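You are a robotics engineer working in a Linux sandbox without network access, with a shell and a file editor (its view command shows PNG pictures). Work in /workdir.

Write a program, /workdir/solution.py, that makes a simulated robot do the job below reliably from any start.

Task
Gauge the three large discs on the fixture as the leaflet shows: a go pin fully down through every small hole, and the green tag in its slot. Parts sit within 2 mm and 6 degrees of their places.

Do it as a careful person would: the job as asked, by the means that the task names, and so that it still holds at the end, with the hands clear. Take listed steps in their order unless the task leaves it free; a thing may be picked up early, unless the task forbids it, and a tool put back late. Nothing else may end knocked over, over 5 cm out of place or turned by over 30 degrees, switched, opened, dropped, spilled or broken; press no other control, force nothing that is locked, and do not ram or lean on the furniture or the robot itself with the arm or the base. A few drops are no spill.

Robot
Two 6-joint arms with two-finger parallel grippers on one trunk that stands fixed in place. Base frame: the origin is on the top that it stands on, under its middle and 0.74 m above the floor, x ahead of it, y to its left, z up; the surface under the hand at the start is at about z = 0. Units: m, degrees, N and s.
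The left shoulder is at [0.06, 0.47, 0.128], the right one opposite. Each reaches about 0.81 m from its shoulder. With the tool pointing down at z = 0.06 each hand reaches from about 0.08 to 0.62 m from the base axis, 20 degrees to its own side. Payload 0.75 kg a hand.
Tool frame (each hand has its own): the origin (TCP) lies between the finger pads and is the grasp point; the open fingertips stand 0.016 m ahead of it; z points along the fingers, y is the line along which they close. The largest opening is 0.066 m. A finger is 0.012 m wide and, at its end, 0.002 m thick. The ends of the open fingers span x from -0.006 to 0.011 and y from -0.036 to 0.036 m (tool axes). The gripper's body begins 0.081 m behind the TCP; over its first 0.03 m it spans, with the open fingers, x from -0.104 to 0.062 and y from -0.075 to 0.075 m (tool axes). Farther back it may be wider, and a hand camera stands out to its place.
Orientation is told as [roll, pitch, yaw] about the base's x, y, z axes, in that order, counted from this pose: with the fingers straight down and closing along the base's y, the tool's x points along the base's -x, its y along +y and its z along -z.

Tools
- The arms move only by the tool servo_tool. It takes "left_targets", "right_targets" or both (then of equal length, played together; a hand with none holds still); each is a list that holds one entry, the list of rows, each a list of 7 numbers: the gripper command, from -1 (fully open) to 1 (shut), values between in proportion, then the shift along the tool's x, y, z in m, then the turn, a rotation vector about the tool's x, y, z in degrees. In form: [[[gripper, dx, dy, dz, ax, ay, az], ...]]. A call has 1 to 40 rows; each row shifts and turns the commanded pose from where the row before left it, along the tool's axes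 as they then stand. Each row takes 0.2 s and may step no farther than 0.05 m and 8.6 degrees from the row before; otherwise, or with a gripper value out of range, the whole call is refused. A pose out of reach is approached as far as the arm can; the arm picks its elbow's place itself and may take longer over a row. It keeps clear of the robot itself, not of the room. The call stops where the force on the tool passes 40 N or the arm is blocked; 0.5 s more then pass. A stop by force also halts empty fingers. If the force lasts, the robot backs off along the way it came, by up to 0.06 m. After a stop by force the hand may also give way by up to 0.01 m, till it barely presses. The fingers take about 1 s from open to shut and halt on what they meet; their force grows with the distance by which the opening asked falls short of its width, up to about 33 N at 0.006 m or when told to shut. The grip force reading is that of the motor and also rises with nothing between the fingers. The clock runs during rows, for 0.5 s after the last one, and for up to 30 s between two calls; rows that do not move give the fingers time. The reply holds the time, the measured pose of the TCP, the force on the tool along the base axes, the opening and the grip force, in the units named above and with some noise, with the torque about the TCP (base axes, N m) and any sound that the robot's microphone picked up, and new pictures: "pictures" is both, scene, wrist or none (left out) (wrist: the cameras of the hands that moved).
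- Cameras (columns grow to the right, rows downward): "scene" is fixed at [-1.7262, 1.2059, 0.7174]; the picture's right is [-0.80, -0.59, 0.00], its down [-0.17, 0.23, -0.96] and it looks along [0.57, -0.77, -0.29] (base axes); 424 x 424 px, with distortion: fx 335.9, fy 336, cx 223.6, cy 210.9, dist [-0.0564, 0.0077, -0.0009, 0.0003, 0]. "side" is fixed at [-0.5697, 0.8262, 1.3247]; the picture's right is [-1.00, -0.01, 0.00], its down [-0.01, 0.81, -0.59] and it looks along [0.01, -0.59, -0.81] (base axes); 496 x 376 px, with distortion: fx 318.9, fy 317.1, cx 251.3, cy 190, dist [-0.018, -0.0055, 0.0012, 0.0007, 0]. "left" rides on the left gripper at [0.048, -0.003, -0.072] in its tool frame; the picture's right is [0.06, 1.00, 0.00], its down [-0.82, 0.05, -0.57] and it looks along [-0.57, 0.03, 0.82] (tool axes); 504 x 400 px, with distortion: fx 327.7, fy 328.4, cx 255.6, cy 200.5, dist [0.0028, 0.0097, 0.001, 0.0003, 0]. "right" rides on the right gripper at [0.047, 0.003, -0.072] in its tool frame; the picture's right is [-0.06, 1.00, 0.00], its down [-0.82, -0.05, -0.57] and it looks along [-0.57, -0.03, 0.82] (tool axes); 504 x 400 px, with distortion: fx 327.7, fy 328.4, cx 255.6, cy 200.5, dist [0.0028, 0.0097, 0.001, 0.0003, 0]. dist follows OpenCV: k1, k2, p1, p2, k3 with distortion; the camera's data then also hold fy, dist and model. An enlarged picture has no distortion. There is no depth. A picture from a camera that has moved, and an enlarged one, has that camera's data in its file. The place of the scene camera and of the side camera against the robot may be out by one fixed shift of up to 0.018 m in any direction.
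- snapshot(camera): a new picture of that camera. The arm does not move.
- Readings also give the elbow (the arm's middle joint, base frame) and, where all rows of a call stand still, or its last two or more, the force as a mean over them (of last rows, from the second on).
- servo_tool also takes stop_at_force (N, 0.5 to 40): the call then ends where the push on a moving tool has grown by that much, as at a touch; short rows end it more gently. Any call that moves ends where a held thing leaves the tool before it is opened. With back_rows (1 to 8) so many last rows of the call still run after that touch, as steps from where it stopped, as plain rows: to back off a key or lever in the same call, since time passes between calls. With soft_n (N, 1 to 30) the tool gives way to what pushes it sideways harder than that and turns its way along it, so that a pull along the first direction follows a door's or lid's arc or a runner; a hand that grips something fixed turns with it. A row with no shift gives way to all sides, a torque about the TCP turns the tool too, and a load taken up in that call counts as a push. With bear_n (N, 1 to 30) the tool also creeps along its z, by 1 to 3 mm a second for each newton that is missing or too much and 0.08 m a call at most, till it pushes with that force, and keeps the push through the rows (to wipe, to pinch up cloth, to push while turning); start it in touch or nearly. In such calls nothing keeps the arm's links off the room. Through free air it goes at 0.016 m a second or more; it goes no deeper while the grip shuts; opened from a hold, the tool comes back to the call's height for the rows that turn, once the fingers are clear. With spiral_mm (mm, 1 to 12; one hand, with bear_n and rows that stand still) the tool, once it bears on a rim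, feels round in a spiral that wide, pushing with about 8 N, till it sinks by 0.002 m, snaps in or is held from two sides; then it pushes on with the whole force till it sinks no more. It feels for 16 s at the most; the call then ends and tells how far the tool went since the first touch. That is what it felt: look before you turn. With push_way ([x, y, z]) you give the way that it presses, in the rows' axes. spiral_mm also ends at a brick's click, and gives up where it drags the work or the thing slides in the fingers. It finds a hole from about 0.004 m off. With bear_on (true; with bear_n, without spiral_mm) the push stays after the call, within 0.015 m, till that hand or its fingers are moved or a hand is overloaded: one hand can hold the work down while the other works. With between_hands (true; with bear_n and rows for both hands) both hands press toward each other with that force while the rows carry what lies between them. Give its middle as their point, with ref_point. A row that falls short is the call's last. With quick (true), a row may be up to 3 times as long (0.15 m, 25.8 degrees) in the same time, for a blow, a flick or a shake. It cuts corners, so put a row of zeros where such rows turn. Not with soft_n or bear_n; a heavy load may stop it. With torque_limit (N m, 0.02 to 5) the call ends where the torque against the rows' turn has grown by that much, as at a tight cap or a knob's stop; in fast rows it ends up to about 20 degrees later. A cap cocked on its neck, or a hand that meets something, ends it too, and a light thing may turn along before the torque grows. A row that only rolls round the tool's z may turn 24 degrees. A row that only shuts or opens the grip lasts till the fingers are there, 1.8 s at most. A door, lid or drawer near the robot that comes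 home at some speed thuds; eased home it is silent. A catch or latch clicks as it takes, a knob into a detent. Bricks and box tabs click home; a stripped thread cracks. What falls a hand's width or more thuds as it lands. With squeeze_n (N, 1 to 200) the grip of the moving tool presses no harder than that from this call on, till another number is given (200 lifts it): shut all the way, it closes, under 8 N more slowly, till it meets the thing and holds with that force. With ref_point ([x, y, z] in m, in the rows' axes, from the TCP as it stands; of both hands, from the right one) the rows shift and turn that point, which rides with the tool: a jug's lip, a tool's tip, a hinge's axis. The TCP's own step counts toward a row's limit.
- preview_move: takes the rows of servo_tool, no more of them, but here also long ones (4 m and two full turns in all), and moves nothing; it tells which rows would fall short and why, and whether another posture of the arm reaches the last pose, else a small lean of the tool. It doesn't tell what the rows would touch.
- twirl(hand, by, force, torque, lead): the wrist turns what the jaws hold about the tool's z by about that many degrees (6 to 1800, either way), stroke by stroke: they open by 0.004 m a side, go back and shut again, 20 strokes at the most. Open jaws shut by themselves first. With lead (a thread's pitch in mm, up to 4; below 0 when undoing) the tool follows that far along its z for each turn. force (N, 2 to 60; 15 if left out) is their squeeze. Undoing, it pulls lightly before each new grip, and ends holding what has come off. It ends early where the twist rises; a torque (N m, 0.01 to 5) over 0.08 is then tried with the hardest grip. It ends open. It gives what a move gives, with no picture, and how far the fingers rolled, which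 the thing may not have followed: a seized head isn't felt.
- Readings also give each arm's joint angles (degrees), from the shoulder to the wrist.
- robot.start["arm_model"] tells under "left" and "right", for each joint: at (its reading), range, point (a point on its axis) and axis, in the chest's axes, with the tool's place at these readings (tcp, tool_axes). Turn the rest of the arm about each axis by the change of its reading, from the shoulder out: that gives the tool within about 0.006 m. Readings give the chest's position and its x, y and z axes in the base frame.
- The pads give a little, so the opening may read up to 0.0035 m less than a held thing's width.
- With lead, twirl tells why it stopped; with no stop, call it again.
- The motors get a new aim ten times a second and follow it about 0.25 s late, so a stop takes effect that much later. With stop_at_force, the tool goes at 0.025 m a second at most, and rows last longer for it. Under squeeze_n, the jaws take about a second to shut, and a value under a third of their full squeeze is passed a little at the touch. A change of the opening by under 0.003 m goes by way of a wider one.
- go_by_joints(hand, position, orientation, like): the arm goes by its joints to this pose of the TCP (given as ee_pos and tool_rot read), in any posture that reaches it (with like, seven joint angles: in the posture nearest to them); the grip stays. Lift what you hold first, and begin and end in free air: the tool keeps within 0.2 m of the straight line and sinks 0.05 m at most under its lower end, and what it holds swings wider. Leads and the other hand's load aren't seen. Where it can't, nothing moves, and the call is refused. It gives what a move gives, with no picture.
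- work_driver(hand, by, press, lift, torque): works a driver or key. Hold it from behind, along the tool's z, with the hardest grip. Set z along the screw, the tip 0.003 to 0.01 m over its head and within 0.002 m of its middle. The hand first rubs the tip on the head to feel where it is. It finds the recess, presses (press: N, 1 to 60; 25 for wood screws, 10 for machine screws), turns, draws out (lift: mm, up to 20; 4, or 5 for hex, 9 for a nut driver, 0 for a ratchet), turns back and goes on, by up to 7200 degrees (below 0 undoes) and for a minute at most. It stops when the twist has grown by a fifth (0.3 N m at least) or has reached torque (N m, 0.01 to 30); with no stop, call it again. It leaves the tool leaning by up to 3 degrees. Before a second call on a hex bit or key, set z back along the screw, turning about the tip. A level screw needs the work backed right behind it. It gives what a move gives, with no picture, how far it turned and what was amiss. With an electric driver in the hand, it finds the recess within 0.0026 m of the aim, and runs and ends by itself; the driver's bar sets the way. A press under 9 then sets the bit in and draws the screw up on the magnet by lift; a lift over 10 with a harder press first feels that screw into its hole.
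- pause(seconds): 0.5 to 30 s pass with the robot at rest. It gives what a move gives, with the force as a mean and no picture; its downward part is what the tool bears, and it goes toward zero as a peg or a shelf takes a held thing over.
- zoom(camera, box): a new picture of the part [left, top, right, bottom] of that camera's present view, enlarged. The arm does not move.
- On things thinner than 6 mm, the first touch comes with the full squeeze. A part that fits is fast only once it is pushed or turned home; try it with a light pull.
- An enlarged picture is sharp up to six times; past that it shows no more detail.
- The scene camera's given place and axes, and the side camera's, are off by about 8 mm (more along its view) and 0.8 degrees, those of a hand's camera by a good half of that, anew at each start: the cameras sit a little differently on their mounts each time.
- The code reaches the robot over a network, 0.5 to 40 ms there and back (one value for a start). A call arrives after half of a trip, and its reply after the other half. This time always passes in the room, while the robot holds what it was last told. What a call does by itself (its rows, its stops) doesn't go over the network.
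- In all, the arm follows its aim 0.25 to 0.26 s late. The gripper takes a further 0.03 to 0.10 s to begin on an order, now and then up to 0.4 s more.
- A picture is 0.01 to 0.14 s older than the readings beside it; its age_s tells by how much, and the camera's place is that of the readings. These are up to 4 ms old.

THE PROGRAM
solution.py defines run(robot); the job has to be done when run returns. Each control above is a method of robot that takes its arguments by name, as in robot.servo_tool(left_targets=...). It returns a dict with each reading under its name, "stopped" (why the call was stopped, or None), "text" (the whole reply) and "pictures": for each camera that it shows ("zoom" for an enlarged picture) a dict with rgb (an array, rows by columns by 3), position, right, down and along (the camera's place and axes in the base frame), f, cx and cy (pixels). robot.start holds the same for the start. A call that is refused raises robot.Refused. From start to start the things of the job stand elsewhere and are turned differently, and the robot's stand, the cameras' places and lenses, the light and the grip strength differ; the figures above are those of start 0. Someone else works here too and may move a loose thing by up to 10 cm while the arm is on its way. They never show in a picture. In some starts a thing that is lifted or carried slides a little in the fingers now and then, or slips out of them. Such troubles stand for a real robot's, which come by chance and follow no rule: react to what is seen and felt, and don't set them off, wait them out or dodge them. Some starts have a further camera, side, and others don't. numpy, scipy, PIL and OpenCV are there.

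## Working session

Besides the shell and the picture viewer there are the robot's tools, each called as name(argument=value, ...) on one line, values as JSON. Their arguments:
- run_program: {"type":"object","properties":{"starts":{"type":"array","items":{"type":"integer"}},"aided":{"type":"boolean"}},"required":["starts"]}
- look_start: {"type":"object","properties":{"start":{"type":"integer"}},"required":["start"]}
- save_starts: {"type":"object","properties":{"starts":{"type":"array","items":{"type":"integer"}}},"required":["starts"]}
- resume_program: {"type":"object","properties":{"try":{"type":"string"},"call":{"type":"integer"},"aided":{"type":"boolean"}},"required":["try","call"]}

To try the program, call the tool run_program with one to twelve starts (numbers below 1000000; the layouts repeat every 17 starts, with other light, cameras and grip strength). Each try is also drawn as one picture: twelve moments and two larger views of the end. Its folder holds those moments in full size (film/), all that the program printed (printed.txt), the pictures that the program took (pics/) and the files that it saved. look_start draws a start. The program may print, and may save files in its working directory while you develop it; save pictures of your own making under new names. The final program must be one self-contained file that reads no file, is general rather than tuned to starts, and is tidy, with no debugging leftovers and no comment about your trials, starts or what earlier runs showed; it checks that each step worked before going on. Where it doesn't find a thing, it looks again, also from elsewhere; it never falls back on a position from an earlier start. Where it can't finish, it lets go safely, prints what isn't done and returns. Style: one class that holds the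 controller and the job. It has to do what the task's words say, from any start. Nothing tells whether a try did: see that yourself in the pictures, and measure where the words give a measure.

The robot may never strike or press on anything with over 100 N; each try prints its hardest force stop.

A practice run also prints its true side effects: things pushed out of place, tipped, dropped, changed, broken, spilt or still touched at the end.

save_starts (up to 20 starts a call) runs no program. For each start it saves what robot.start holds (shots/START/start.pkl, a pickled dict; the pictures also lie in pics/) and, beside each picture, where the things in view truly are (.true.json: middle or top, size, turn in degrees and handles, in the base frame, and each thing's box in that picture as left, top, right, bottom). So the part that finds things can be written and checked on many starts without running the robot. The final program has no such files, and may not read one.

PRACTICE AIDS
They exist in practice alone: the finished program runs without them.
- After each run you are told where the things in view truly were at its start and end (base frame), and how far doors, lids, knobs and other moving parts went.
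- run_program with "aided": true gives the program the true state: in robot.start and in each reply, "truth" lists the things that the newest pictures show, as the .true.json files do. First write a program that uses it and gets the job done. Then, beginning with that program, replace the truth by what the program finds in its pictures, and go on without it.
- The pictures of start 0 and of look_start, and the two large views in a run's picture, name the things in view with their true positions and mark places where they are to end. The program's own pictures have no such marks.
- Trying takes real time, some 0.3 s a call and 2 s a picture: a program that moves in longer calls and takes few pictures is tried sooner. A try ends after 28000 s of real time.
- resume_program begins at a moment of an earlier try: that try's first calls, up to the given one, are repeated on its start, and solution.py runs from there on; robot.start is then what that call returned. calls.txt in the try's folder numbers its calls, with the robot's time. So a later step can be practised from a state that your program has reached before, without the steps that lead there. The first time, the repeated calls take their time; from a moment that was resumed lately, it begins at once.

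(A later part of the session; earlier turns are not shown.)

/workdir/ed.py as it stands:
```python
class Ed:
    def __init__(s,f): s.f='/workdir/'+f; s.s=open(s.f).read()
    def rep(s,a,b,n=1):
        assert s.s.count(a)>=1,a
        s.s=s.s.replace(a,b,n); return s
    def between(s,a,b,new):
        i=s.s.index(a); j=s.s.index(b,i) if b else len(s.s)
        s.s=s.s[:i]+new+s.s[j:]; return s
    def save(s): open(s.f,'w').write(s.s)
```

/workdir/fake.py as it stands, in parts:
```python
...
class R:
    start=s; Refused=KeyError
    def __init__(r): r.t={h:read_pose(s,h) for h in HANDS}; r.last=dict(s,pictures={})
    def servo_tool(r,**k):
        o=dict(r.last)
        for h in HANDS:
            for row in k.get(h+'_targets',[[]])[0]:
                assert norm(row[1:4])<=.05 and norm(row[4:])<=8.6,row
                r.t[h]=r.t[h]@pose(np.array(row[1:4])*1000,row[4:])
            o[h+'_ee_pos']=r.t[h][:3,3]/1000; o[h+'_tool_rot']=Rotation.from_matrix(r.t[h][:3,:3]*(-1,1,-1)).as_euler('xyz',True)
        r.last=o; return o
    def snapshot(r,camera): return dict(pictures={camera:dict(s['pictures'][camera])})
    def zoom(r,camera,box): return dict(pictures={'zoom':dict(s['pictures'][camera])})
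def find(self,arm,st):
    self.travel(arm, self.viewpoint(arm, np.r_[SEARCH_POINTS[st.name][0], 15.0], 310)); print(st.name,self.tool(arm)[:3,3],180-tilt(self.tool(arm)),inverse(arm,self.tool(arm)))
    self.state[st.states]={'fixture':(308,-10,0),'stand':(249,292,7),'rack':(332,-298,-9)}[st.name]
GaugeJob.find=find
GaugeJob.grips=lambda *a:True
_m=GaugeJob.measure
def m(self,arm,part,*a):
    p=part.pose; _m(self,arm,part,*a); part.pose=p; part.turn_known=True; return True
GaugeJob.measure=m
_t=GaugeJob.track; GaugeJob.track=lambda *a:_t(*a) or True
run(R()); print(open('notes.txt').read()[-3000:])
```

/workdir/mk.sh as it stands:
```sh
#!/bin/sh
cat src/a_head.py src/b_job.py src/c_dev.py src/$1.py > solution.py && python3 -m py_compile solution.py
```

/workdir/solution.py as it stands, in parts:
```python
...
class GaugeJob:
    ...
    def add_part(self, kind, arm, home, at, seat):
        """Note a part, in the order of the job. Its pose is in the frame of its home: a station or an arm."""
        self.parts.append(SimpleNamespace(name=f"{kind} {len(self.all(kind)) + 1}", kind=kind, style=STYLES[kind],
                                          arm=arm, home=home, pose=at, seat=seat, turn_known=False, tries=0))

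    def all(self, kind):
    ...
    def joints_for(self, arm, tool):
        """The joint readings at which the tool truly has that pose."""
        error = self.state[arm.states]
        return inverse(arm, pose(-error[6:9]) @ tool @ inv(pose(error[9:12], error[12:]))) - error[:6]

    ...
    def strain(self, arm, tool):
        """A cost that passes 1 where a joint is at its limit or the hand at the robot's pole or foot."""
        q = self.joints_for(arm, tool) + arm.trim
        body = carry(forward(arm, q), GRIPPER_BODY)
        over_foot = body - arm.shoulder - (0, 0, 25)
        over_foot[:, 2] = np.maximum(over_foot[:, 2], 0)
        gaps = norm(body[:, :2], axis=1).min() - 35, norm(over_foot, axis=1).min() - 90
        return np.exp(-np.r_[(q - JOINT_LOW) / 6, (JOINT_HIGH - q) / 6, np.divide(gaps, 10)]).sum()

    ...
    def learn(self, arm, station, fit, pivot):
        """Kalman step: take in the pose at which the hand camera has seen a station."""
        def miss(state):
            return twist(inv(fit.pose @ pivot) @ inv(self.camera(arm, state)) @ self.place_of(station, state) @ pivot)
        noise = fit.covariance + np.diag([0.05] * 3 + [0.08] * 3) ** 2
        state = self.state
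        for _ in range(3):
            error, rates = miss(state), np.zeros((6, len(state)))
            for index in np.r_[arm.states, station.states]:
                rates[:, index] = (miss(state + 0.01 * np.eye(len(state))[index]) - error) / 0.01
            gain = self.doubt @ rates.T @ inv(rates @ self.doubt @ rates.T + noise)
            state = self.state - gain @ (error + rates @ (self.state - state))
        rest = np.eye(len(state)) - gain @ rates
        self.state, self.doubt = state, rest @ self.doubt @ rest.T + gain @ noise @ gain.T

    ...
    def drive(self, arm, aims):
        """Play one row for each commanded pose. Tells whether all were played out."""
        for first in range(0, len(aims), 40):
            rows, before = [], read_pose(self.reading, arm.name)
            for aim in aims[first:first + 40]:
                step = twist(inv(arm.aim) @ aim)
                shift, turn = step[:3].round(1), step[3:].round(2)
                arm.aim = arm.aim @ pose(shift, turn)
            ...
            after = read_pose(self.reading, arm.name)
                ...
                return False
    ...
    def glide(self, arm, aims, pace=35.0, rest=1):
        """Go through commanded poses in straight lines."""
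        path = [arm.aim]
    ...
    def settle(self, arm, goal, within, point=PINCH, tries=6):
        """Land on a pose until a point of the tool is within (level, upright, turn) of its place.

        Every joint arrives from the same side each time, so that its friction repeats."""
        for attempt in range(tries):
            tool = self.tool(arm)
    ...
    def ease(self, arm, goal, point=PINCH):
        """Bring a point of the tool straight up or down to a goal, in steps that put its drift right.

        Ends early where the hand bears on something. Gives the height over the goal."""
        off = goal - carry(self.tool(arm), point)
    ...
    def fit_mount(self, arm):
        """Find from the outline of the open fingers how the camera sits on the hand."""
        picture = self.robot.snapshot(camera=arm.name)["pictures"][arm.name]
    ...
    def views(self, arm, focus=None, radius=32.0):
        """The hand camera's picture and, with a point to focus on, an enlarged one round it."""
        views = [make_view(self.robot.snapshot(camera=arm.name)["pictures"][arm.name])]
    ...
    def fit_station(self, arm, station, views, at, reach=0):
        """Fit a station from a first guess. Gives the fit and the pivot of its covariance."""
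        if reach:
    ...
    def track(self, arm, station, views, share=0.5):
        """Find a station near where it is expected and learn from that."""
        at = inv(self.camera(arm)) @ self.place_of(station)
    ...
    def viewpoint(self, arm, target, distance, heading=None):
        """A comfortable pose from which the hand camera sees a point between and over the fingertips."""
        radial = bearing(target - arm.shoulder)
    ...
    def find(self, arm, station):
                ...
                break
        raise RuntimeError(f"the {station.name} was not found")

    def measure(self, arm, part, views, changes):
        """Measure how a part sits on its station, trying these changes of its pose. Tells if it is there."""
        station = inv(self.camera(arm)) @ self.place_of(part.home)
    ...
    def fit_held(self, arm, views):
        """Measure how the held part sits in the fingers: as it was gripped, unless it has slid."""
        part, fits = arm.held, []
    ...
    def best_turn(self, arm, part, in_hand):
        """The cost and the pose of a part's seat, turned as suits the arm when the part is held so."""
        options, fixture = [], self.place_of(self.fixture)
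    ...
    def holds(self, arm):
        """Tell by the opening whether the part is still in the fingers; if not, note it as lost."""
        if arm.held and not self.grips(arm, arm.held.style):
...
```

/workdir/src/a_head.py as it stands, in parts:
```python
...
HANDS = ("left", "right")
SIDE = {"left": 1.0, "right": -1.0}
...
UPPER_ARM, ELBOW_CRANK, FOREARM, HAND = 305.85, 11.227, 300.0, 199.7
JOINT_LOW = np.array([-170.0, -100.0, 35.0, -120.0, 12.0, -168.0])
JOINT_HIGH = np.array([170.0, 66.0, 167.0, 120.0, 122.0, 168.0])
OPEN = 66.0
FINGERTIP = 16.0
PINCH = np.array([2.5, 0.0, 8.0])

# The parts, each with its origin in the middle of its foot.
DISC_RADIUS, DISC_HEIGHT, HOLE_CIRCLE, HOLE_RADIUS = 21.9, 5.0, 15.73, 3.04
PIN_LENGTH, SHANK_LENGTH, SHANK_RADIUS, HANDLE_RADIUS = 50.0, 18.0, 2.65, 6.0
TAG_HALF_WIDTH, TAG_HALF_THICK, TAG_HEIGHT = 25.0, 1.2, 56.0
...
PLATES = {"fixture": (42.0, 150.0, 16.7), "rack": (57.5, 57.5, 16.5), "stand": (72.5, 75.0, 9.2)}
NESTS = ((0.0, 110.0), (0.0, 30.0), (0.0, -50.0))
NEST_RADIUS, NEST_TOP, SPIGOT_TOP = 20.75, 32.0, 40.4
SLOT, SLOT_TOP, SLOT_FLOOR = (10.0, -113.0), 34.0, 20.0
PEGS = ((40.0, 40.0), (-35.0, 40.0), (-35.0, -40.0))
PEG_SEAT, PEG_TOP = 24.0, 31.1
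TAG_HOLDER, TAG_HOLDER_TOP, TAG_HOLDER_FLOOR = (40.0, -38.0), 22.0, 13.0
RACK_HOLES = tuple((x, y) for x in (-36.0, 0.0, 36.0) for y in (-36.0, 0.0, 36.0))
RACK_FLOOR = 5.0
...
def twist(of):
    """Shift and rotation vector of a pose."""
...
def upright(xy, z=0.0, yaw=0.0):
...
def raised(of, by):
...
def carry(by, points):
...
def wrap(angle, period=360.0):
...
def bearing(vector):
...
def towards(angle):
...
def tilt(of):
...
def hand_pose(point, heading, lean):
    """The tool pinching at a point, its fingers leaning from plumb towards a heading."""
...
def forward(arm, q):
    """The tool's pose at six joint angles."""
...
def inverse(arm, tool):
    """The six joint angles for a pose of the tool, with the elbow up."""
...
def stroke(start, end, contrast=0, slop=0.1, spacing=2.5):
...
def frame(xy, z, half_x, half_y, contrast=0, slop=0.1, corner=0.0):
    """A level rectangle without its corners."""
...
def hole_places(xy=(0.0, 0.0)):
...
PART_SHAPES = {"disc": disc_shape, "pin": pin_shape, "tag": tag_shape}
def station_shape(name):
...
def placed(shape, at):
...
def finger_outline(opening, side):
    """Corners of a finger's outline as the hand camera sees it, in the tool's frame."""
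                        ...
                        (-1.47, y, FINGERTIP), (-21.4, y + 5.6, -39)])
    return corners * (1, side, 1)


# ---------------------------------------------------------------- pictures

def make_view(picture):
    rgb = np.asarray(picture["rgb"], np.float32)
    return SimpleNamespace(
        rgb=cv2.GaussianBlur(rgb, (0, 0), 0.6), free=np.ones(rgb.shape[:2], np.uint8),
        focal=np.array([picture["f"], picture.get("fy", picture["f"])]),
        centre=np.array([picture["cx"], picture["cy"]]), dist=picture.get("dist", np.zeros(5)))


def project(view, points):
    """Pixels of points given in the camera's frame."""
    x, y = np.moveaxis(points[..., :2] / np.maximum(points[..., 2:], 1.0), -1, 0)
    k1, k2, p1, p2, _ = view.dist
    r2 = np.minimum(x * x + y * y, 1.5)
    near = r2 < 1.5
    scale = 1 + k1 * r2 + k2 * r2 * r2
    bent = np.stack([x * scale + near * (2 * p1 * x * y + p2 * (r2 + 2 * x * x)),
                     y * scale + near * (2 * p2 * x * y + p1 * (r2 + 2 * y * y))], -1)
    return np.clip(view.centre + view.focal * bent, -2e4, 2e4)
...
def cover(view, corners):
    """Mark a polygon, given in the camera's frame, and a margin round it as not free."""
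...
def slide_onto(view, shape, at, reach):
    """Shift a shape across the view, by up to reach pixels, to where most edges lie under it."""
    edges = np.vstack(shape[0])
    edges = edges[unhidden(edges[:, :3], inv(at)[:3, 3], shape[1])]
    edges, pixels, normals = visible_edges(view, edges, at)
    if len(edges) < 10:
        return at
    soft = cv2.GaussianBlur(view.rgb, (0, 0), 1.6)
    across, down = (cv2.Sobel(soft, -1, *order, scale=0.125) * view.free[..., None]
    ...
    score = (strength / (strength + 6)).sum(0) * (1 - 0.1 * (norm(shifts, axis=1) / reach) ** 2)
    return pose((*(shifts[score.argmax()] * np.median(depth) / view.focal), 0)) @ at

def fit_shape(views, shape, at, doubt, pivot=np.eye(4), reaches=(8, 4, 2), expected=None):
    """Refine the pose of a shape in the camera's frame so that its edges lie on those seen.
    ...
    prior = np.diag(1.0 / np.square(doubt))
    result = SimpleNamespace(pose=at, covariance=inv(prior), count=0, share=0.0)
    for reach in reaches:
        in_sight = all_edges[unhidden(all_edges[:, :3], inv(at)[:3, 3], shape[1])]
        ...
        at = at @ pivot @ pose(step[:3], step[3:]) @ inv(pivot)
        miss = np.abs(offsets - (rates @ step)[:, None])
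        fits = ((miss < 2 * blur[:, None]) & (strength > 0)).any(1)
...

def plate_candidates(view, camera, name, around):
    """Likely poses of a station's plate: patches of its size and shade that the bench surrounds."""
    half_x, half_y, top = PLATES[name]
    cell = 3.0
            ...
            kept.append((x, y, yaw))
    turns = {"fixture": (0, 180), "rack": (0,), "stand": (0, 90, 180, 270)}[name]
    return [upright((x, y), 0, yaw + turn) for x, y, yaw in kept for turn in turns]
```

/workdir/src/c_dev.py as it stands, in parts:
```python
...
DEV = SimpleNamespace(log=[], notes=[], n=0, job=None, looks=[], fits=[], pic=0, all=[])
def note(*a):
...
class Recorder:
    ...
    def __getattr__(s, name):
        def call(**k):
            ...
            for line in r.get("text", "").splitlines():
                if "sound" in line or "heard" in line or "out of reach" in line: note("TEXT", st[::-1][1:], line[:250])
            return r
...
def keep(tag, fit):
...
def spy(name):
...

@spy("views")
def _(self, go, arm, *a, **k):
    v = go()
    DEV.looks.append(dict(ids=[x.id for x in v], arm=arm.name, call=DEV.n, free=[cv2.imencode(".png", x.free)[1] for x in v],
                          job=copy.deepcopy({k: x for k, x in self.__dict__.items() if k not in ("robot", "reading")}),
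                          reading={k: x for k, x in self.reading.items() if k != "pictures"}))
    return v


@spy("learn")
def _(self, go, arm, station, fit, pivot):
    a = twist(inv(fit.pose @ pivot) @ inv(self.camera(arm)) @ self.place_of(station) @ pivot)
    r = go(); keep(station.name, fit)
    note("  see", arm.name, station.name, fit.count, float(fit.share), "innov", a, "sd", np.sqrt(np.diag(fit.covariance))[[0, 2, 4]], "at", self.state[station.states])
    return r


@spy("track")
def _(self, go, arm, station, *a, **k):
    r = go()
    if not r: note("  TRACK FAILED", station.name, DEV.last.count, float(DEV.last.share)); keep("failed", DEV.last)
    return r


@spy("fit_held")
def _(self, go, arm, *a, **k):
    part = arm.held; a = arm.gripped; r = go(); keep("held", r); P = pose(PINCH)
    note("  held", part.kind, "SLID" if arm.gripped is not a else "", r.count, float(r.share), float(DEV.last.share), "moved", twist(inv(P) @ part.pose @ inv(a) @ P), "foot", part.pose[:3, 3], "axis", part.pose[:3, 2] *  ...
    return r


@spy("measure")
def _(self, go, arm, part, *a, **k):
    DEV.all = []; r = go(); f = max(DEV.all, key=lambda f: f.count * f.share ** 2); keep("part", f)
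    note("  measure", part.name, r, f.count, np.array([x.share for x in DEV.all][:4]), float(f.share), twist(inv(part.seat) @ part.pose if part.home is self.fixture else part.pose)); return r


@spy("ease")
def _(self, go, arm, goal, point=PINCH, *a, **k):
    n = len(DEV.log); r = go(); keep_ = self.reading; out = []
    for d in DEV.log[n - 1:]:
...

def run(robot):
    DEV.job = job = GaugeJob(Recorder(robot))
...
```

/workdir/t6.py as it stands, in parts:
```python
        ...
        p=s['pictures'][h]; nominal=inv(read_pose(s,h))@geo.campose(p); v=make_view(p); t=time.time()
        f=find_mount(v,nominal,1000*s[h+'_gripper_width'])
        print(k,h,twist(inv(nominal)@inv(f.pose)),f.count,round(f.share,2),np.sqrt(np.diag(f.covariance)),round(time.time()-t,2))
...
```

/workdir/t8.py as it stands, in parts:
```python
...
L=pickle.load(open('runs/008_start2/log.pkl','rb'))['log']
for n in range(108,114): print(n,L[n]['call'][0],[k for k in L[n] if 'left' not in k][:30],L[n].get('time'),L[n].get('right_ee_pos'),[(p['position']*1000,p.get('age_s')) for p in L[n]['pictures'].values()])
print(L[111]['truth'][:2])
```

```bash
cd /workdir && cp src/b_job.py src/b_job_v2.py && cp src/a_head.py src/a_head_v2.py && cat > src/b_job.py <<'EOF'


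# ---------------------------------------------------------------- the job

# How each part is handled: the point pinched, the part's width there, the openings before the
# pick and after letting go, the lean liked best, the turn after which it looks the same again,
# how deep it sits in its seat, and how far over the grip the fingers are clear of it.
STYLES = {
    "disc": SimpleNamespace(height=5.5, back=0.0, width=2 * DISC_RADIUS, opening=62.0, release=56.0,
                            lean=5, period=120, depth=SPIGOT_TOP - NEST_TOP, clear=18.0),
    "pin": SimpleNamespace(height=36.0, back=0.0, width=2 * HANDLE_RADIUS, opening=26.0, release=20.0,
                           lean=25, period=10, depth=SHANK_LENGTH, clear=32.0),
    "tag": SimpleNamespace(height=38.0, back=13.0, width=2 * TAG_HALF_THICK, opening=24.0, release=16.0,
                           lean=20, period=180, depth=SLOT_TOP - SLOT_FLOOR, clear=36.0),
}
DETOUR = np.array([-0.6, -1.6, -1.2, 1.2, -1.2, 1.2])
WOBBLE = np.array([1.2, 1.2, 1.2, 0.5, 0.5, 0.5])
CLEAR_HEIGHT = 90.0
BEARING_FORCE = 10.5
DISC_TURNS = [pose(turn=(0, 0, turn)) for turn in range(0, 120, 10)]
HEIGHTS = [pose((0, 0, height)) for height in (0, 4, 8, 13)]
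SEARCH_POINTS = {"stand": ((190, 300), (80, 280), (300, 320), (280, 440), (200, 180)),
                 "rack": ((200, -290), (80, -280), (310, -300), (280, -440), (200, -180)),
                 "fixture": ((210, 0), (130, 0), (290, 0), (210, 90), (210, -90))}


def read_pose(reading, hand):
    tool = pose(1000 * np.array(reading[hand + "_ee_pos"]))
    tool[:3, :3] = Rotation.from_euler("xyz", reading[hand + "_tool_rot"], True).as_matrix() * (-1, 1, -1)
    return tool


def cheapest(options):
    return min(options, key=lambda option: option[0], default=(np.inf, None))


class GaugeJob:
    """Controls the arms, one at a time, and does the job.

    Each arm has a Kalman filter. Its state is the errors of the six joints, of the shoulder's
    place (3) and of the hand's pose (6), then place and turn of each station as that arm sees it.
    """

    def __init__(self, robot):
        self.robot, self.reading = robot, robot.start
        spread = np.r_[[2.5] * 6, [5.0] * 3, WOBBLE, [100.0] * 9]
        self.arms = left, right = [
            SimpleNamespace(name=hand, shoulder=np.array([60, SIDE[hand] * 470, 128.0]), state=np.zeros(24),
                            doubt=np.diag(spread ** 2), aim=read_pose(robot.start, hand), trim=np.zeros(6),
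                            opening=OPEN, mount=None, held=None, gripped=None) for hand in HANDS]
        self.arm = left
        self.stations = self.fixture, self.rack, self.stand = [
            SimpleNamespace(name=name, states=np.arange(3) + 15 + 3 * index) for index, name in enumerate(PLATES)]
        self.parts = []
        for peg, nest in zip(PEGS, NESTS):
            self.add_part("disc", left, self.stand, upright(peg, PEG_SEAT), upright(nest, NEST_TOP))
            for hole in hole_places(nest):
                self.add_part("pin", right, self.rack, upright(RACK_HOLES[len(self.every("pin"))], RACK_FLOOR),
                              upright(hole, NEST_TOP + DISC_HEIGHT - SHANK_LENGTH))
        self.add_part("tag", left, self.stand, upright(TAG_HOLDER, TAG_HOLDER_FLOOR), upright(SLOT, SLOT_FLOOR))

    def add_part(self, kind, arm, home, at, seat):
        """Note a part, in the order of the job. Its pose is in the frame of its home: a station or an arm."""
        self.parts.append(SimpleNamespace(
            name=f"{kind} {len(self.every(kind)) + 1}", kind=kind, style=STYLES[kind], arm=arm, home=home,
            pose=at, seat=seat, turn_known=False, astray=False, tries=0))

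    def every(self, kind):
        return [part for part in self.parts if part.kind == kind]

    # ------------------------------------------------------------ where things truly are

    def joints(self):
        return inverse(self.arm, read_pose(self.reading, self.arm.name))

    def tool(self, state=None):
        error = self.arm.state if state is None else state
        return pose(error[6:9]) @ forward(self.arm, self.joints() + error[:6]) @ pose(error[9:12], error[12:15])

    def joints_for(self, tool):
        """The joint readings at which the tool truly has that pose."""
        error = self.arm.state
        return inverse(self.arm, pose(-error[6:9]) @ tool @ inv(pose(error[9:12], error[12:15]))) - error[:6]

    def camera(self, state=None):
        return self.tool(state) @ self.arm.mount

    def place_of(self, station, state=None):
        x, y, yaw = (self.arm.state if state is None else state)[station.states]
        return upright((x, y), 0, yaw)

    def pose_of(self, part):
        return (self.tool() if part.home is self.arm else self.place_of(part.home)) @ part.pose

    def width(self):
        return 1000 * self.reading[self.arm.name + "_gripper_width"]

    def bears(self):
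        """Tell whether the hand presses down harder than friction alone would make it seem."""
        return self.reading[self.arm.name + "_force"][2] > BEARING_FORCE

    def forget(self, travel):
        """The farther the arm has moved, the less the last picture tells about its error."""
        arm, kept = self.arm, np.exp(-(travel + 2.0) / 150)
        joints, local = np.arange(6), np.arange(9, 15)
        arm.state[local] *= kept
        arm.doubt[local] *= kept
        arm.doubt[:, local] *= kept
        arm.doubt[local, local] += (1 - kept ** 2) * WOBBLE ** 2
        arm.doubt[joints, joints] += (1 - kept) * 0.05 ** 2

    def learn(self, station, fit, pivot):
        """Kalman step: take in the pose at which the hand camera has seen a station."""
        def miss(state):
            return twist(inv(fit.pose @ pivot) @ inv(self.camera(state)) @ self.place_of(station, state) @ pivot)
        arm, state = self.arm, self.arm.state
        if station is not self.fixture:
            arm.doubt[station.states, station.states] += 3.0 ** 2
        noise = fit.covariance + np.diag([0.05] * 3 + [0.08] * 3) ** 2
        for _ in range(3):
            error = miss(state)
            rates = np.transpose([(miss(state + nudge) - error) / 0.01 for nudge in 0.01 * np.eye(len(state))])
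            gain = arm.doubt @ rates.T @ inv(rates @ arm.doubt @ rates.T + noise)
            state = arm.state - gain @ (error + rates @ (arm.state - state))
        rest = np.eye(len(state)) - gain @ rates
        arm.state, arm.doubt = state, rest @ arm.doubt @ rest.T + gain @ noise @ gain.T

    def obstacles(self, without):
        """The solids of all stations and of the parts on them, but for one part."""
        shapes = [placed(station_shape(station.name), self.place_of(station)) for station in self.stations]
        shapes += [placed(PART_SHAPES[part.kind](np.full(3, 100.0)), self.pose_of(part)) for part in self.parts
                   if part is not without and any(part.home is station for station in self.stations)]
        return [solid for shape in shapes for solid in shape[1]]

    def strain(self, tool):
        """A cost that passes 1 where a joint is at its limit or the hand at the robot's pole or foot."""
        q = self.joints_for(tool) + self.arm.trim
        aim = forward(self.arm, q)
        from_pole = norm(carry(aim, GRIPPER_BODY)[:, :2], axis=1).min() - 35
        over_foot = carry(aim, [(0, 33, -50), (0, -33, -50), (-33, 0, -50)]) - self.arm.shoulder - (0, 0, 30)
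        from_foot = norm(np.maximum(over_foot, (-np.inf, -np.inf, 0)), axis=1).min() - 134
        return np.exp(-np.r_[(q - JOINT_LOW) / 6, (JOINT_HIGH - q) / 6, from_pole / 10, from_foot / 10]).sum()

    # ------------------------------------------------------------ moving

    def drive(self, aims):
        """Play one row for each commanded pose. Tells whether all were played out."""
        arm = self.arm
        for first in range(0, len(aims), 40):
            rows, before = [], read_pose(self.reading, arm.name)
            for aim in aims[first:first + 40]:
                step = twist(inv(arm.aim) @ aim)
                shift, turn = step[:3].round(1), step[3:].round(2)
                arm.aim = arm.aim @ pose(shift, turn)
                rows.append(np.r_[1 - 2 * arm.opening / OPEN, shift / 1000, turn].tolist())
            self.reading = self.robot.servo_tool(**{arm.name + "_targets": [rows]})
            after = read_pose(self.reading, arm.name)
            self.forget(norm(twist(inv(before) @ after) * (1, 1, 1, 3, 3, 3)))
            if self.reading["stopped"] or "out of reach" in self.reading["text"]:
                arm.aim = after
                return False
        return True

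    def glide(self, aims, pace=35.0, rest=1):
        """Go through commanded poses in straight lines."""
        path = [self.arm.aim]
        for aim in aims:
            start = path[-1]
            step = twist(inv(start) @ aim)
            count = int(max(norm(step[:3]) / pace, norm(step[3:]) / 8)) + 1
            path += [start @ pose(*np.split(step * (k + 1) / count, 2)) for k in range(count)]
        return self.drive(path[1:] + path[-1:] * rest)

    def move(self, *tools):
        return self.glide([forward(self.arm, self.joints_for(tool) + self.arm.trim) for tool in tools])

    def travel(self, goal):
        """Go to a pose over the top of all things, with the wrist turning the way its joints allow."""
        lowest = np.vstack([hand_points(OPEN)] + ([self.arm.held.pose[:3, 3]] if self.arm.held else []))
        ends = [raised(end, max(CLEAR_HEIGHT - carry(end, lowest)[:, 2].min(), 0)) for end in (self.tool(), goal)]
        joints = np.linspace(*map(self.joints_for, ends), 6)[1:-1]
        between = [forward(self.arm, q + self.arm.state[:6]) for q in joints]
        for tool, point in zip(between, np.linspace(ends[0][:3, 3], ends[1][:3, 3], 6)[1:]):
            tool[:3, 3] = point
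        return self.move(ends[0], *between, ends[1], goal)

    def settle(self, goal, within, point=PINCH, tries=8):
        """Land on a pose until a point of the tool is within (level, upright, turn) of its place.

        Every joint arrives from the same side each time, so that its friction repeats.
        Tells whether the way was free."""
        arm = self.arm
        for attempt in range(tries):
            tool = self.tool()
            off = carry(tool, point) - carry(goal, point)
            errors = np.array([norm(off[:2]), abs(off[2]), norm(twist(inv(goal) @ tool)[3:])])
            if np.all(errors < np.array(within) * (1 + attempt / tries)):
                break
            q = self.joints_for(goal)
            aims = [forward(arm, q + arm.trim + share * DETOUR) for share in (0.5, 1, 1, 0.66, 0.33, 0)]
            if not self.glide(aims) or self.bears():
                return False
            arm.trim = np.clip(arm.trim + max(0.8 / (attempt + 1), 0.35) * (q - self.joints()), -3, 3)
        return True

    def ease(self, goal, point=PINCH):
        """Bring a point of the tool straight up or down to a goal, in steps that put its drift right.

        Ends early where the hand bears on something. Gives the height over the goal."""
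        arm, off = self.arm, goal - carry(self.tool(), point)
        way, aims = np.sign(off[2]), []
        if way > 0:
            # Friction changes sides when the arm begins to rise; take that up before it moves.
            q, lever = inverse(arm, arm.aim), norm(goal[:2] - arm.shoulder[:2])
            q[[1, 2, 4]] = (self.joints() + arm.trim)[[1, 2, 4]] + (-0.15 - lever / 310, -0.8, 0.25)
            aims = [forward(arm, q)]
        for _ in range(int(abs(off[2]) / 8) + 4):
            step = np.r_[np.clip(0.6 * off[:2], -3, 3), way * min(way * off[2] + 1, 8)]
            played = self.glide(aims + [pose(step) @ (aims or [arm.aim])[0]], pace=5, rest=0)
            aims, off = [], goal - carry(self.tool(), point)
            if not played or way * off[2] < 1 or self.bears():
                break
        return -off[2]

    def rise(self, by):
        self.ease(carry(self.tool(), PINCH) + (0, 0, by))

    def set_fingers(self, opening):
        self.arm.opening = opening
        self.drive([self.arm.aim] * 2)

    def park(self):
        side = SIDE[self.arm.name]
        for _ in range(3):
            if self.travel(hand_pose((215, side * 410, 190), -side * 30, 0)):
                break

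    def change_to(self, arm):
        if arm is not self.arm:
            self.park()
            self.holds()
            self.arm = arm

    # ------------------------------------------------------------ looking

    def fit_mount(self):
        """Find from the outline of the open fingers how the camera sits on the hand."""
        arm = self.arm
        picture = self.robot.snapshot(camera=arm.name)["pictures"][arm.name]
        told = pose(1000 * np.array(picture["position"]))
        told[:3, :3] = Rotation.from_matrix(np.c_[picture["right"], picture["down"], picture["along"]]).as_matrix()
        told = inv(read_pose(self.reading, arm.name)) @ told
        outlines = [finger_outline(self.width(), side) for side in (1, -1)]
        shape = [stroke(a, b, 0, 0.02, 1.0) for corners in outlines for a, b in zip(corners, corners[1:])], []
        view = make_view(picture)
        starts = [slide_onto(view, shape, raised(inv(told), depth), 40)[1] for depth in range(-12, 13, 6)]
        fit = max((fit_shape([view], shape, at, [6, 6, 8, 0.5, 0.5, 0.5], told, (10, 5, 3, 2), inv(told))
                   for at in starts), key=lambda fit: fit.share)
        arm.mount = inv(fit.pose)
        return fit.share > 0.8

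    def views(self, focus=None, radius=32.0):
        """The hand camera's picture and, with a point to focus on, an enlarged one round it."""
        arm = self.arm
        views = [make_view(self.robot.snapshot(camera=arm.name)["pictures"][arm.name])]
        if focus is not None:
            point = carry(inv(self.camera()), focus)
            size = np.array(views[0].free.shape[::-1])
            half = size * np.clip(radius * views[0].focal[0] / max(point[2], 1) / size[0], 0.1, 0.4)
            middle = np.clip(project(views[0], point), half, size - half)
            box = np.r_[middle - half, middle + half].round().astype(int).tolist()
            views.append(make_view(self.robot.zoom(camera=arm.name, box=box)["pictures"]["zoom"]))
        for view in views:
            for side in (1, -1):
                corners = finger_outline(self.width(), side)
                corners = np.vstack([corners, corners[-1] + (-25, 0, -25), corners[-1] + (-25, side * 90, -25),
                                     corners[0] + (5, side * 50, 0)])
                cover(view, carry(inv(arm.mount), corners))
        return views

    def part_shape(self, part, at):
        edges, solids = PART_SHAPES[part.kind](inv(at)[:3, 3])
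        return edges[:2] if part.kind == "disc" and not part.turn_known else edges, solids

    def scene(self, station, at, without=None):
        """The shape of a station with its parts; what the hand holds, or lies astray, may hide it."""
        edges, solids = station_shape(station.name)
        for part in self.parts:
            if part is not without and part.home is station:
                shape = placed(self.part_shape(part, at @ part.pose), part.pose)
                edges, solids = edges + ([] if part.astray else shape[0]), solids + shape[1]
            elif part is not without and part is self.arm.held:
                seen = inv(self.arm.mount) @ part.pose
                solids += [solid - (0, 0, 0, 1.2) for solid in placed(self.part_shape(part, seen), inv(at) @ seen)[1]]
        return edges, solids

    def fit_station(self, station, views, at, reach):
        """Fit a station from a first guess. Gives the fit and the pivot of its covariance."""
        if reach:
            at = slide_onto(views[0], self.scene(station, at), at, reach)[1]
        pivot = inv(at) @ inv(self.arm.mount) @ pose((0, 0, 30))
        doubt = [8.0] * 3 + [4.0] * 3 if reach else [3.0] * 3 + [1.2] * 3
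        rough = fit_shape(views[:1], self.scene(station, at), at, doubt, pivot, (12, 8, 4) if reach else (8, 4)).pose
        return fit_shape(views, self.scene(station, rough), rough, doubt, pivot, (3, 2), at), pivot

    def track(self, station, views):
        """Find a station near where it is expected and learn from that."""
        at = inv(self.camera()) @ self.place_of(station)
        fit, pivot = max((self.fit_station(station, views, at, reach) for reach in (0, 40)),
                         key=lambda found: found[0].merit)
        if fit.share < 0.62 or fit.count < 50:
            return False
        self.learn(station, fit, pivot)
        return True

    def viewpoint(self, target, distance):
        """A comfortable pose from which the hand camera sees a point between and over the fingertips."""
        radial, options = bearing(target - self.arm.shoulder), []
        for lean in range(-30, 35, 5):
            for askew in range(-60, 61, 20):
                tool = hand_pose((0, 0, 0), radial + askew, lean)
                tool = pose(target - carry(tool @ self.arm.mount, (0, -0.15 * distance, distance))) @ tool
                behind = max(self.arm.shoulder[0] - tool[0, 3], abs(tool[1, 3]) - 480, 0)
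                options.append((self.strain(tool) + lean / 100 + abs(askew) / 500 + behind / 200, tool))
        return cheapest(options)[1]

    def stand_off(self, tool, point, height):
        """The pose that much higher from which the hand camera sees a point in the same direction."""
        way = (tool @ self.arm.mount)[:3, 3] - point
        return pose(np.r_[way[:2] / max(way[2], 0.7 * norm(way[:2])), 1] * height) @ tool

    def find(self, station):
        """Search the bench for a station. One that was seen before can't have turned far."""
        known = self.arm.state[station.states]
        points = [tuple(known[:2])] * int(known.any()) + list(SEARCH_POINTS[station.name])
        while points:
            xy = points.pop(0)
            self.travel(self.viewpoint(np.r_[xy, 15.0], 310))
            views, camera = self.views(), self.camera()
            guesses = [guess for guess in plate_candidates(views[0], camera, station.name, xy)
                       if not known.any() or abs(wrap(bearing(guess[:, 0]) - known[2])) <= 45]
            fits = [self.fit_station(station, views, inv(camera) @ guess, 24) for guess in guesses]
            if not fits:
                continue
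            fit, pivot = max(fits, key=lambda found: found[0].merit)
            place = camera @ fit.pose
            if fit.share > 0.62 and fit.count > 180 and tilt(place) < 12:
                for arm in self.arms:
                    if norm(arm.state[station.states[:2]] - place[:2, 3]) > 30 or station is not self.fixture:
                        arm.state[station.states] = (*place[:2, 3], bearing(place[:, 0]))
                        arm.doubt[station.states, station.states] += 100.0 ** 2
                self.learn(station, fit, pivot)
                return
            if norm(guesses[0][:2, 3] - xy) > 30 and isinstance(xy, tuple):
                points.insert(0, guesses[0][:2, 3])
        raise RuntimeError(f"the {station.name} was not found")

    def measure(self, part, views, changes):
        """Measure how a part sits on its station, trying these changes of its pose. Tells if it is there."""
        station = inv(self.camera()) @ self.place_of(part.home)
        solids, fits = self.scene(part.home, station, part)[1], []
        for change in changes:
            guess = part.pose @ change
            edges, own = PART_SHAPES[part.kind](inv(station @ guess)[:3, 3])
            fits.append(fit_shape(views, (edges, own + [solid @ guess for solid in solids]), station @ guess,
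                                  [0.4, 0.4, 1, 1, 1, 6 if part.kind == "disc" else 1], reaches=(5, 3, 2)))
        fit = max(fits, key=lambda fit: fit.share + 0.08 * (fit is fits[0]))
        if fit.share > 0.55:
            part.pose, part.turn_known = inv(station) @ fit.pose, True
        return fit.share > 0.55

    def fit_held(self, views):
        """Measure how the held part sits in the fingers: as it was gripped, unless it has slid."""
        arm, part, fits = self.arm, self.arm.held, []
        expected, pivot = inv(arm.mount) @ arm.gripped, inv(arm.gripped) @ pose(PINCH)
        slid = slide_onto(views[0], self.part_shape(part, expected), expected, 30)[1]
        for at, doubt in ((expected, [0.7, 0.7, 0.5, 2, 3, 2]), (slid, [4, 1, 4, 4, 10, 4])):
            at = fit_shape(views, self.part_shape(part, at), at, doubt, pivot, (8, 5, 3), expected).pose
            fits.append(fit_shape(views, self.part_shape(part, at), at, doubt, pivot, (3, 2), expected))
        has_slid = fits[1].share > max(fits[0].share + 0.08, 0.5)
        fit = fits[1] if has_slid else fits[0]
        if fit.share > 0.5:
            part.pose = arm.mount @ fit.pose
        if has_slid:
            arm.gripped = part.pose
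        return fit

    # ------------------------------------------------------------ handling the parts

    def best_turn(self, part, in_hand, solids):
        """The cost and the pose of a part's seat, turned as suits the arm when the part is held so."""
        options, fixture, hand = [], self.place_of(self.fixture), hand_points(part.style.release)
        for turn in range(0, 360, part.style.period):
            seat = part.seat @ pose(turn=(0, 0, turn))
            tool = fixture @ seat @ inv(in_hand)
            liked = (bearing(tool[:3, 3] - self.arm.shoulder) - SIDE[self.arm.name] * 90) / 2
            askew = wrap(bearing(tool[:, 1]) - 90 - liked)
            if abs(askew) <= 90:
                options.append((self.strain(tool) + self.strain(raised(tool, 60)) + (askew / 80) ** 2
                                + crowding(carry(tool, hand), solids), seat))
        return cheapest(options)

    def plan_grip(self, part):
        """The cost and the tool's pose, in the part's frame, of the grip that suits both pick and seat."""
        style, source, solids, options = part.style, self.pose_of(part), self.obstacles(part), []
        hand = hand_points(style.opening)
        for lean in range(-20, 50, 5):
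            placing = None
            for heading in ((-90, 90) if part.kind == "tag" else range(-180, 180, 10)):
                grip = hand_pose((*(-style.back * towards(heading)), style.height), heading, lean)
                tool = source @ grip
                askew = wrap(bearing(tool[:, 1]) - 90 - bearing(tool[:3, 3] - self.arm.shoulder))
                if abs(askew) > 100:
                    continue
                if placing is None or part.kind != "pin":
                    placing = self.best_turn(part, inv(grip), solids)[0]
                options.append((2 * self.strain(tool) + crowding(carry(tool, hand), solids) + placing
                                + (askew / 130) ** 2 + ((lean - style.lean) / 30) ** 2, grip))
        return cheapest(options)

    def grips(self, style):
        return max(style.width - 3.6, 0.3 * style.width) < self.width() < style.width + 2

    def holds(self):
        """Tell by the opening whether the part is still in the fingers; if not, note it as lost."""
        part = self.arm.held
        if part and not self.grips(part.style):
            part.pose, part.home, self.arm.held = self.pose_of(part), None, None
        return self.arm.held is not None

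    def sight(self, part):
        """Look at a part that is to be picked. Tells whether all is as expected."""
        views = self.views()
        if not self.track(part.home, views):
            self.find(part.home)
            return False
        if part.kind == "disc" and not part.turn_known:
            self.measure(part, views, DISC_TURNS)
            return False
        return True

    def pick(self, part):
        arm, style, grip = self.arm, part.style, self.plan_grip(part)[1]

        def goal(height=0.0):
            return raised(self.pose_of(part) @ grip, height)

        arm.opening = OPEN
        if not (self.travel(self.stand_off(goal(30), self.pose_of(part)[:3, 3], 35)) and self.sight(part)):
            return
        arm.opening = style.opening
        if not (self.move(goal(65), goal(style.clear)) and self.settle(goal(style.clear), (2.5, 4, 1.5))
                and self.sight(part) and self.settle(goal(style.clear), (2.5, 4, 1.5))):
            return
        if self.ease(carry(goal(), PINCH)) < 3:
            self.set_fingers(0)
            if self.grips(style):
                self.track(part.home, self.views())
                part.pose = arm.gripped = inv(self.tool()) @ self.pose_of(part)
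                part.home, arm.held = arm, part
                self.rise(13)
                return
            self.set_fingers(style.opening)
        self.rise(style.clear)

    def hover(self, seat):
        """Look at the held part and its seat, and bring the one just over the other."""
        part = self.arm.held
        views = self.views(self.pose_of(part)[:3, 3])
        self.fit_held(views)
        if not self.track(self.fixture, views):
            self.find(self.fixture)
            return False
        goal = raised(self.place_of(self.fixture) @ seat @ inv(part.pose), part.style.depth + 4.5)
        height = self.tool()[2, 3] - goal[2, 3]
        if height > 10 and not self.move(raised(goal, height), raised(goal, 10), goal):
            return False
        return self.settle(goal, (1.5, 2, 1) if height > 10 else (0.6, 1.5, 0.8), part.pose[:3, 3])

    def put(self, part):
        style, seat = part.style, self.best_turn(part, part.pose, self.obstacles(part))[1]
        mouth = raised(self.place_of(self.fixture) @ seat, style.depth)
        if not (self.travel(self.stand_off(mouth @ inv(part.pose), mouth[:3, 3], 42))
                and self.hover(seat) and self.hover(seat)):
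            return
        target = carry(self.place_of(self.fixture), seat[:3, 3])
        height = self.ease(target, part.pose[:3, 3])
        if height > 3:
            self.rise(max(style.depth - height, 0) + 6)
            return
        self.set_fingers(style.release)
        part.home, part.pose, self.arm.held = self.fixture, seat, None
        self.rise(style.clear - 6)
        self.arm.opening = OPEN
        aside = self.tool() @ pose((0, 40 if part.kind == "tag" else 0, 0))
        self.move(raised(self.tool(), 10), raised(self.tool(), 25), self.stand_off(aside, target, 25))
        views = self.views(target if part.kind == "disc" else None)
        self.track(self.fixture, views)
        self.measure(part, views, DISC_TURNS if part.kind == "disc" else HEIGHTS)

    def is_seated(self, part):
        if part.home is not self.fixture:
            return False
        off = inv(part.seat) @ part.pose
        turned = part.kind != "pin" and abs(wrap(bearing(off[:, 0]), part.style.period)) > 2.5
        return norm(off[:3, 3]) < 2 and tilt(off) < 5 and not turned

    def get_ready(self):
        left, right = self.arms
        for self.arm in self.arms:
            self.park()
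            self.fit_mount()
        for arm, station in ((right, self.fixture), (right, self.rack), (left, self.fixture), (left, self.stand)):
            self.change_to(arm)
            self.find(station)
        rack = self.place_of(self.rack)
        holes = sorted(RACK_HOLES, key=lambda xy: norm(carry(rack, (*xy, 0)) - right.shoulder))
        for pin, xy in zip(self.every("pin"), holes):
            pin.pose = upright(xy, RACK_FLOOR)

    def advance(self, part):
        self.change_to(part.arm)
        if part.home is not part.arm:
            self.pick(part)
        elif self.holds():
            self.put(part)
        self.holds()
EOF
python3 - <<'EOF'
from ed import Ed
e=Ed('src/a_head.py')
e.rep('''    """Shift a shape across the view, by up to reach pixels, to where most edges lie under it."""''','''    """Shift a shape across the view, by up to reach pixels, to where most edges lie under it.

    Gives a score from 0 to 1 and the pose."""''')
e.rep('''    if len(edges) < 10:
        return at
''','''    if len(edges) < 10:
        return 0.0, at
''')
e.rep('''    return pose((*(shifts[score.argmax()] * np.median(depth) / view.focal), 0)) @ at''','''    shift = shifts[score.argmax()] * np.median(depth) / view.focal
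    return score.max() / (len(edges) + 10), pose((*shift, 0)) @ at''')
e.rep('''    result = SimpleNamespace(pose=at, covariance=inv(prior), count=0, share=0.0)
''','')
e.rep('count=0, share=0.0)','count=0, share=0.0, merit=0.0)')
e.between('        miss = np.abs(offsets - (rates @ step)[:, None])','\n\ndef plate_candidates','''    fits = ((np.abs(offsets - (rates @ step)[:, None]) < 2 * blur[:, None]) & (strength > 0)).any(1)
    return SimpleNamespace(pose=at, covariance=inv(information), count=fits.sum(), share=fits.mean(),
                           merit=fits.sum() * fits.mean())
''')
e.rep('''{"fixture": (0, 180), "rack": (0,), "stand": (0, 90, 180, 270)}[name]''','''range(0, 360, 180 if name == "fixture" else 90)''')
e.rep('''    return corners * (1, side, 1)
''','''    return corners * (1, side, 1)


def hand_points(opening):
    """Points on the outside of the fingers and of the gripper's body, in the tool's frame."""
    tip = np.array([(x, y, FINGERTIP) for x in (-1.5, 3.5, 8.5) for y in (0, 2)])
    root = np.array([(x, y, -45) for x in (-23, 0, 20) for y in (6, 29)])
    finger = np.linspace(tip, root, 8).reshape(-1, 3) + (0, opening / 2, 0)
    return np.vstack([finger, finger * (1, -1, 1), GRIPPER_BODY])


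def gaps(points, solids):
    """How far each solid is from the nearest of the points; below 0 where one lies inside it."""
    starts = np.cumsum([0] + [len(solid) for solid in solids[:-1]])
    planes = np.vstack(solids)
    return np.maximum.reduceat(planes[:, :3] @ points.T + planes[:, 3:], starts).min(1)


def crowding(points, solids):
    """A cost that passes 1 where a point touches a solid."""
    return np.exp(-gaps(points, solids) / 2.5).sum()
''')
e.rep('''PINCH = np.array([2.5, 0.0, 8.0])
''','''PINCH = np.array([2.5, 0.0, 8.0])
GRIPPER_BODY = np.array([(x, y, -81) for x in np.linspace(-104, 62, 13) for y in np.linspace(-75, 75, 11)
                         if abs(x) < 40 or abs(y) < 35] + [(0, 0, -HAND)])
''')
e.rep('PEG_SEAT, PEG_TOP = 24.0','PEG_SEAT, PEG_TOP = 23.7')
e.save()
e=Ed('src/c_dev.py')
e.between('@spy("views")','def run(robot)','''@spy("views")
def _(self, go, *a, **k):
    v = go()
    DEV.looks.append(dict(ids=[x.id for x in v], arm=self.arm.name, call=DEV.n, free=[cv2.imencode(".png", x.free)[1] for x in v],
                          job=copy.deepcopy({k: x for k, x in self.__dict__.items() if k not in ("robot", "reading")}),
                          reading={k: x for k, x in self.reading.items() if k != "pictures"}))
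    return v


@spy("learn")
def _(self, go, station, fit, pivot):
    a = twist(inv(fit.pose @ pivot) @ inv(self.camera()) @ self.place_of(station) @ pivot)
    r = go(); keep(station.name, fit)
    note("  see", self.arm.name, station.name, fit.count, float(fit.share), "innov", a.round(1), "at", self.arm.state[station.states].round(1))
    return r


@spy("track")
def _(self, go, station, *a, **k):
    r = go()
    if not r: note("  TRACK FAILED", station.name, DEV.last.count, float(DEV.last.share)); keep("failed", DEV.last)
    return r


@spy("fit_held")
def _(self, go, *a, **k):
    arm = self.arm; part = arm.held; a = arm.gripped; DEV.all = []; r = go(); slid = arm.gripped is not a; f = DEV.all[-1 if slid else 1]; keep("held", f); P = pose(PINCH)
    note("  held", part.kind, "SLID" if slid else "", f.count, float(DEV.all[1].share), float(DEV.last.share), "moved", twist(inv(P) @ part.pose @ inv(a) @ P).round(1), "foot", part.pose[:3, 3].round(1), "w", self.width())
    return r


@spy("measure")
def _(self, go, part, *a, **k):
    DEV.all = []; r = go(); f = max(DEV.all, key=lambda f: f.share); keep("part", f)
    note("  measure", part.name, r, f.count, np.array([x.share for x in DEV.all][:4]), float(f.share), twist(inv(part.seat) @ part.pose if part.home is self.fixture else part.pose).round(1)); return r


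@spy("ease")
def _(self, go, goal, point=PINCH, *a, **k):
    n = len(DEV.log); first = self.reading; r = go(); keep_ = self.reading; out = []; key = self.arm.name + "_force"
    for d in [first] + DEV.log[n:]:
        if key in d:
            self.reading = d; out.append("(%.1f %.1f %.1f F%.0f)" % (*(carry(self.tool(), point) - goal), d[key][2]))
    self.reading = keep_; note("  ease", " ".join(out)); return r


@spy("advance")
def _(self, go, part, *a, **k):
    note("=====", part.name, "from", part.home and part.home.name, "t", self.reading["time"]); return go()


@spy("find")
def _(self, go, station, *a, **k):
    note("FIND", station.name); return go()


@spy("settle")
def _(self, go, goal, within, point=PINCH, *a, **k):
    n = DEV.n; e0 = carry(self.tool(), point) - carry(goal, point); r = go(); t = self.tool()
    note("  settle", r, DEV.n - n, "from", e0.round(1), "to", (carry(t, point) - carry(goal, point)).round(1), twist(t @ inv(goal))[3:].round(1), "trim", self.arm.trim)
    return r


@spy("set_fingers")
def _(self, go, opening, *a, **k):
    r = go(); note("  fingers", opening, self.width(), self.reading[self.arm.name + "_gripper_force"]); return r


@spy("plan_grip")
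def _(self, go, part, *a, **k):
    c, g = r = go()
    if g is not None:
        t = self.pose_of(part) @ g
        note("PLAN", part.kind, "cost", float(c), "lean", float(np.degrees(np.arctan2(-g[2, 0], -g[2, 2]))), "heading", float(bearing(t[:, 1]) - 90), "q", inverse(self.arm, t).round(), "strain", float(self.strain(t)),
             "gap", float(gaps(carry(t, hand_points(part.style.opening)), self.obstacles(part)).min()))
    return r


''')
e.save()
e=Ed('fake.py')
e.between('def find(','GaugeJob.find=find','''def find(self,st):
    self.travel(self.viewpoint(np.r_[SEARCH_POINTS[st.name][0], 15.0], 310)); print(st.name,self.tool()[:3,3],180-tilt(self.tool()),inverse(self.arm,self.tool()))
    for a in self.arms: a.state[st.states]={'fixture':(108,-10,0),'stand':(60,285,23),'rack':(89,-273,-26)}[st.name]
''')
e.rep('def m(self,arm,part,*a)','def m(self,part,*a)').rep('_m(self,arm,part,*a)','_m(self,part,*a)').rep("print(open('notes.txt').read()[-3000:])","os.system('grep PLAN notes.txt')").save()
EOF
cat > src/e1.py <<'EOF'


def experiment(self):
    self.get_ready()
    while True:
        part = next((p for p in self.parts if not self.is_seated(p) and p.tries < 7 and p.home is not None), None)
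        if part is None: break
        part.tries += 1
        self.advance(part)
        if part.home is None:
            note("LOST", part.name); print("LOST", part.name, part.pose[:3, 3], self.reading["time"])
            self.set_fingers(OPEN)
            self.travel(self.viewpoint(np.r_[self.tool()[:2, 3], 0], 280)); self.views()
    self.park()
    print("tries", [p.tries for p in self.parts], "not done", [p.name for p in self.parts if not self.is_seated(p)])
EOF
./mk.sh e1; time python3 fake.py | cut -c1-220
```

```text
[9 p2] PLAN disc cost 1.15 lean -15.0 heading -77.0 q [ 80. -17. 150.   1.  62.   2.] strain 0.2 gap 10.88
[11 p3] PLAN disc cost 1.15 lean -15.0 heading -77.0 q [ 80. -17. 150.   1.  62.   2.] strain 0.2 gap 10.88
[36 p12] PLAN pin cost 1.8 lean 10.0 heading 74.0 q [ 73. -37. 159.   0.  48.  -1.] strain 0.43 gap 6.46
[60 p20] PLAN pin cost 1.44 lean 10.0 heading 84.0 q [ 86. -34. 157.  -0.  47.   2.] strain 0.28 gap 5.8
[84 p28] PLAN pin cost 1.15 lean 10.0 heading -266.0 q [ 97. -30. 155.  -1.  45.   3.] strain 0.15 gap 15.31
[109 p36] PLAN disc cost 1.15 lean -10.0 heading -137.0 q [112. -15. 147.  -5.  57. -22.] strain 0.07 gap 11.43
[111 p37] PLAN disc cost 1.15 lean -10.0 heading -137.0 q [112. -15. 147.  -5.  57. -22.] strain 0.07 gap 11.43
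[135 p46] PLAN pin cost 1.33 lean 35.0 heading -206.0 q [  38.  -10.  147.   35.   64. -138.] strain 0.14 gap 7.59
[159 p54] PLAN pin cost 1.02 lean 20.0 heading -246.0 q [ 67. -29. 156.  23.  41. -63.] strain 0.21 gap 10.93
[183 p62] PLAN pin cost 1.41 lean 30.0 heading 24.0 q [119. -14. 149. -38.  55. 120.] strain 0.07 gap 14.57
[208 p70] PLAN disc cost 0.53 lean 0.0 heading -47.0 q [ 94.  -9. 140.  -0.  49.  47.] strain 0.01 gap 12.0
[210 p71] PLAN disc cost 0.53 lean 0.0 heading -47.0 q [ 94.  -9. 140.  -0.  49.  47.] strain 0.01 gap 12.0
[234 p80] PLAN pin cost 0.59 lean 20.0 heading -246.0 q [ 55. -20. 150.  26.  42. -77.] strain 0.07 gap 14.93
[259 p88] PLAN pin cost 0.62 lean 20.0 heading -246.0 q [ 66. -20. 150.  24.  39. -65.] strain 0.07 gap 14.93
[284 p96] PLAN pin cost 0.58 lean 25.0 heading 44.0 q [105. -17. 149. -35.  40.  86.] strain 0.06 gap 14.71
[310 p104] PLAN tag cost 0.44 lean 15.0 heading -67.0 q [ 80. -31. 154.  -5.  42.  16.] strain 0.13 gap 19.72
fixture [ 169.68 -247.09  261.74] 10.003517129579564 [ 64.84 -14.26  99.48  -1.33 104.69  -7.68]
rack [ 300.04 -438.55  317.46] 24.996602212039363 [ 27.76 -21.85  98.39 -25.75 104.56 -90.7 ]
fixture [267.48 336.48 273.79] 10.003935393821308 [ 37.38 -15.59  98.41  -5.92 105.33 -36.08]
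stand [421.84 448.1  343.45] 24.996116521517195 [  16.85    0.12   71.11  -25.75  104.58 -103.25]
tries [3, 2, 2, 2, 3, 2, 2, 2, 3, 2, 2, 2, 2] not done []
calls 336 pictures 112 time 0.0
real	0m25.034s
user	0m24.837s
sys	0m0.256s
```

```bash
cd /workdir && ls runs/011_start33 runs/011_start33/film | head -30
```

```text
runs/011_start33:
calls.txt
film
film.png
log.pkl
notes.txt
pics
printed.txt
solution.py

runs/011_start33/film:
00_0s.png
01_24s.png
02_58s.png
03_81s.png
04_117s.png
05_146s.png
06_207s.png
07_261s.png
08_360s.png
09_445s.png
10_581s.png
11_641s.png
```

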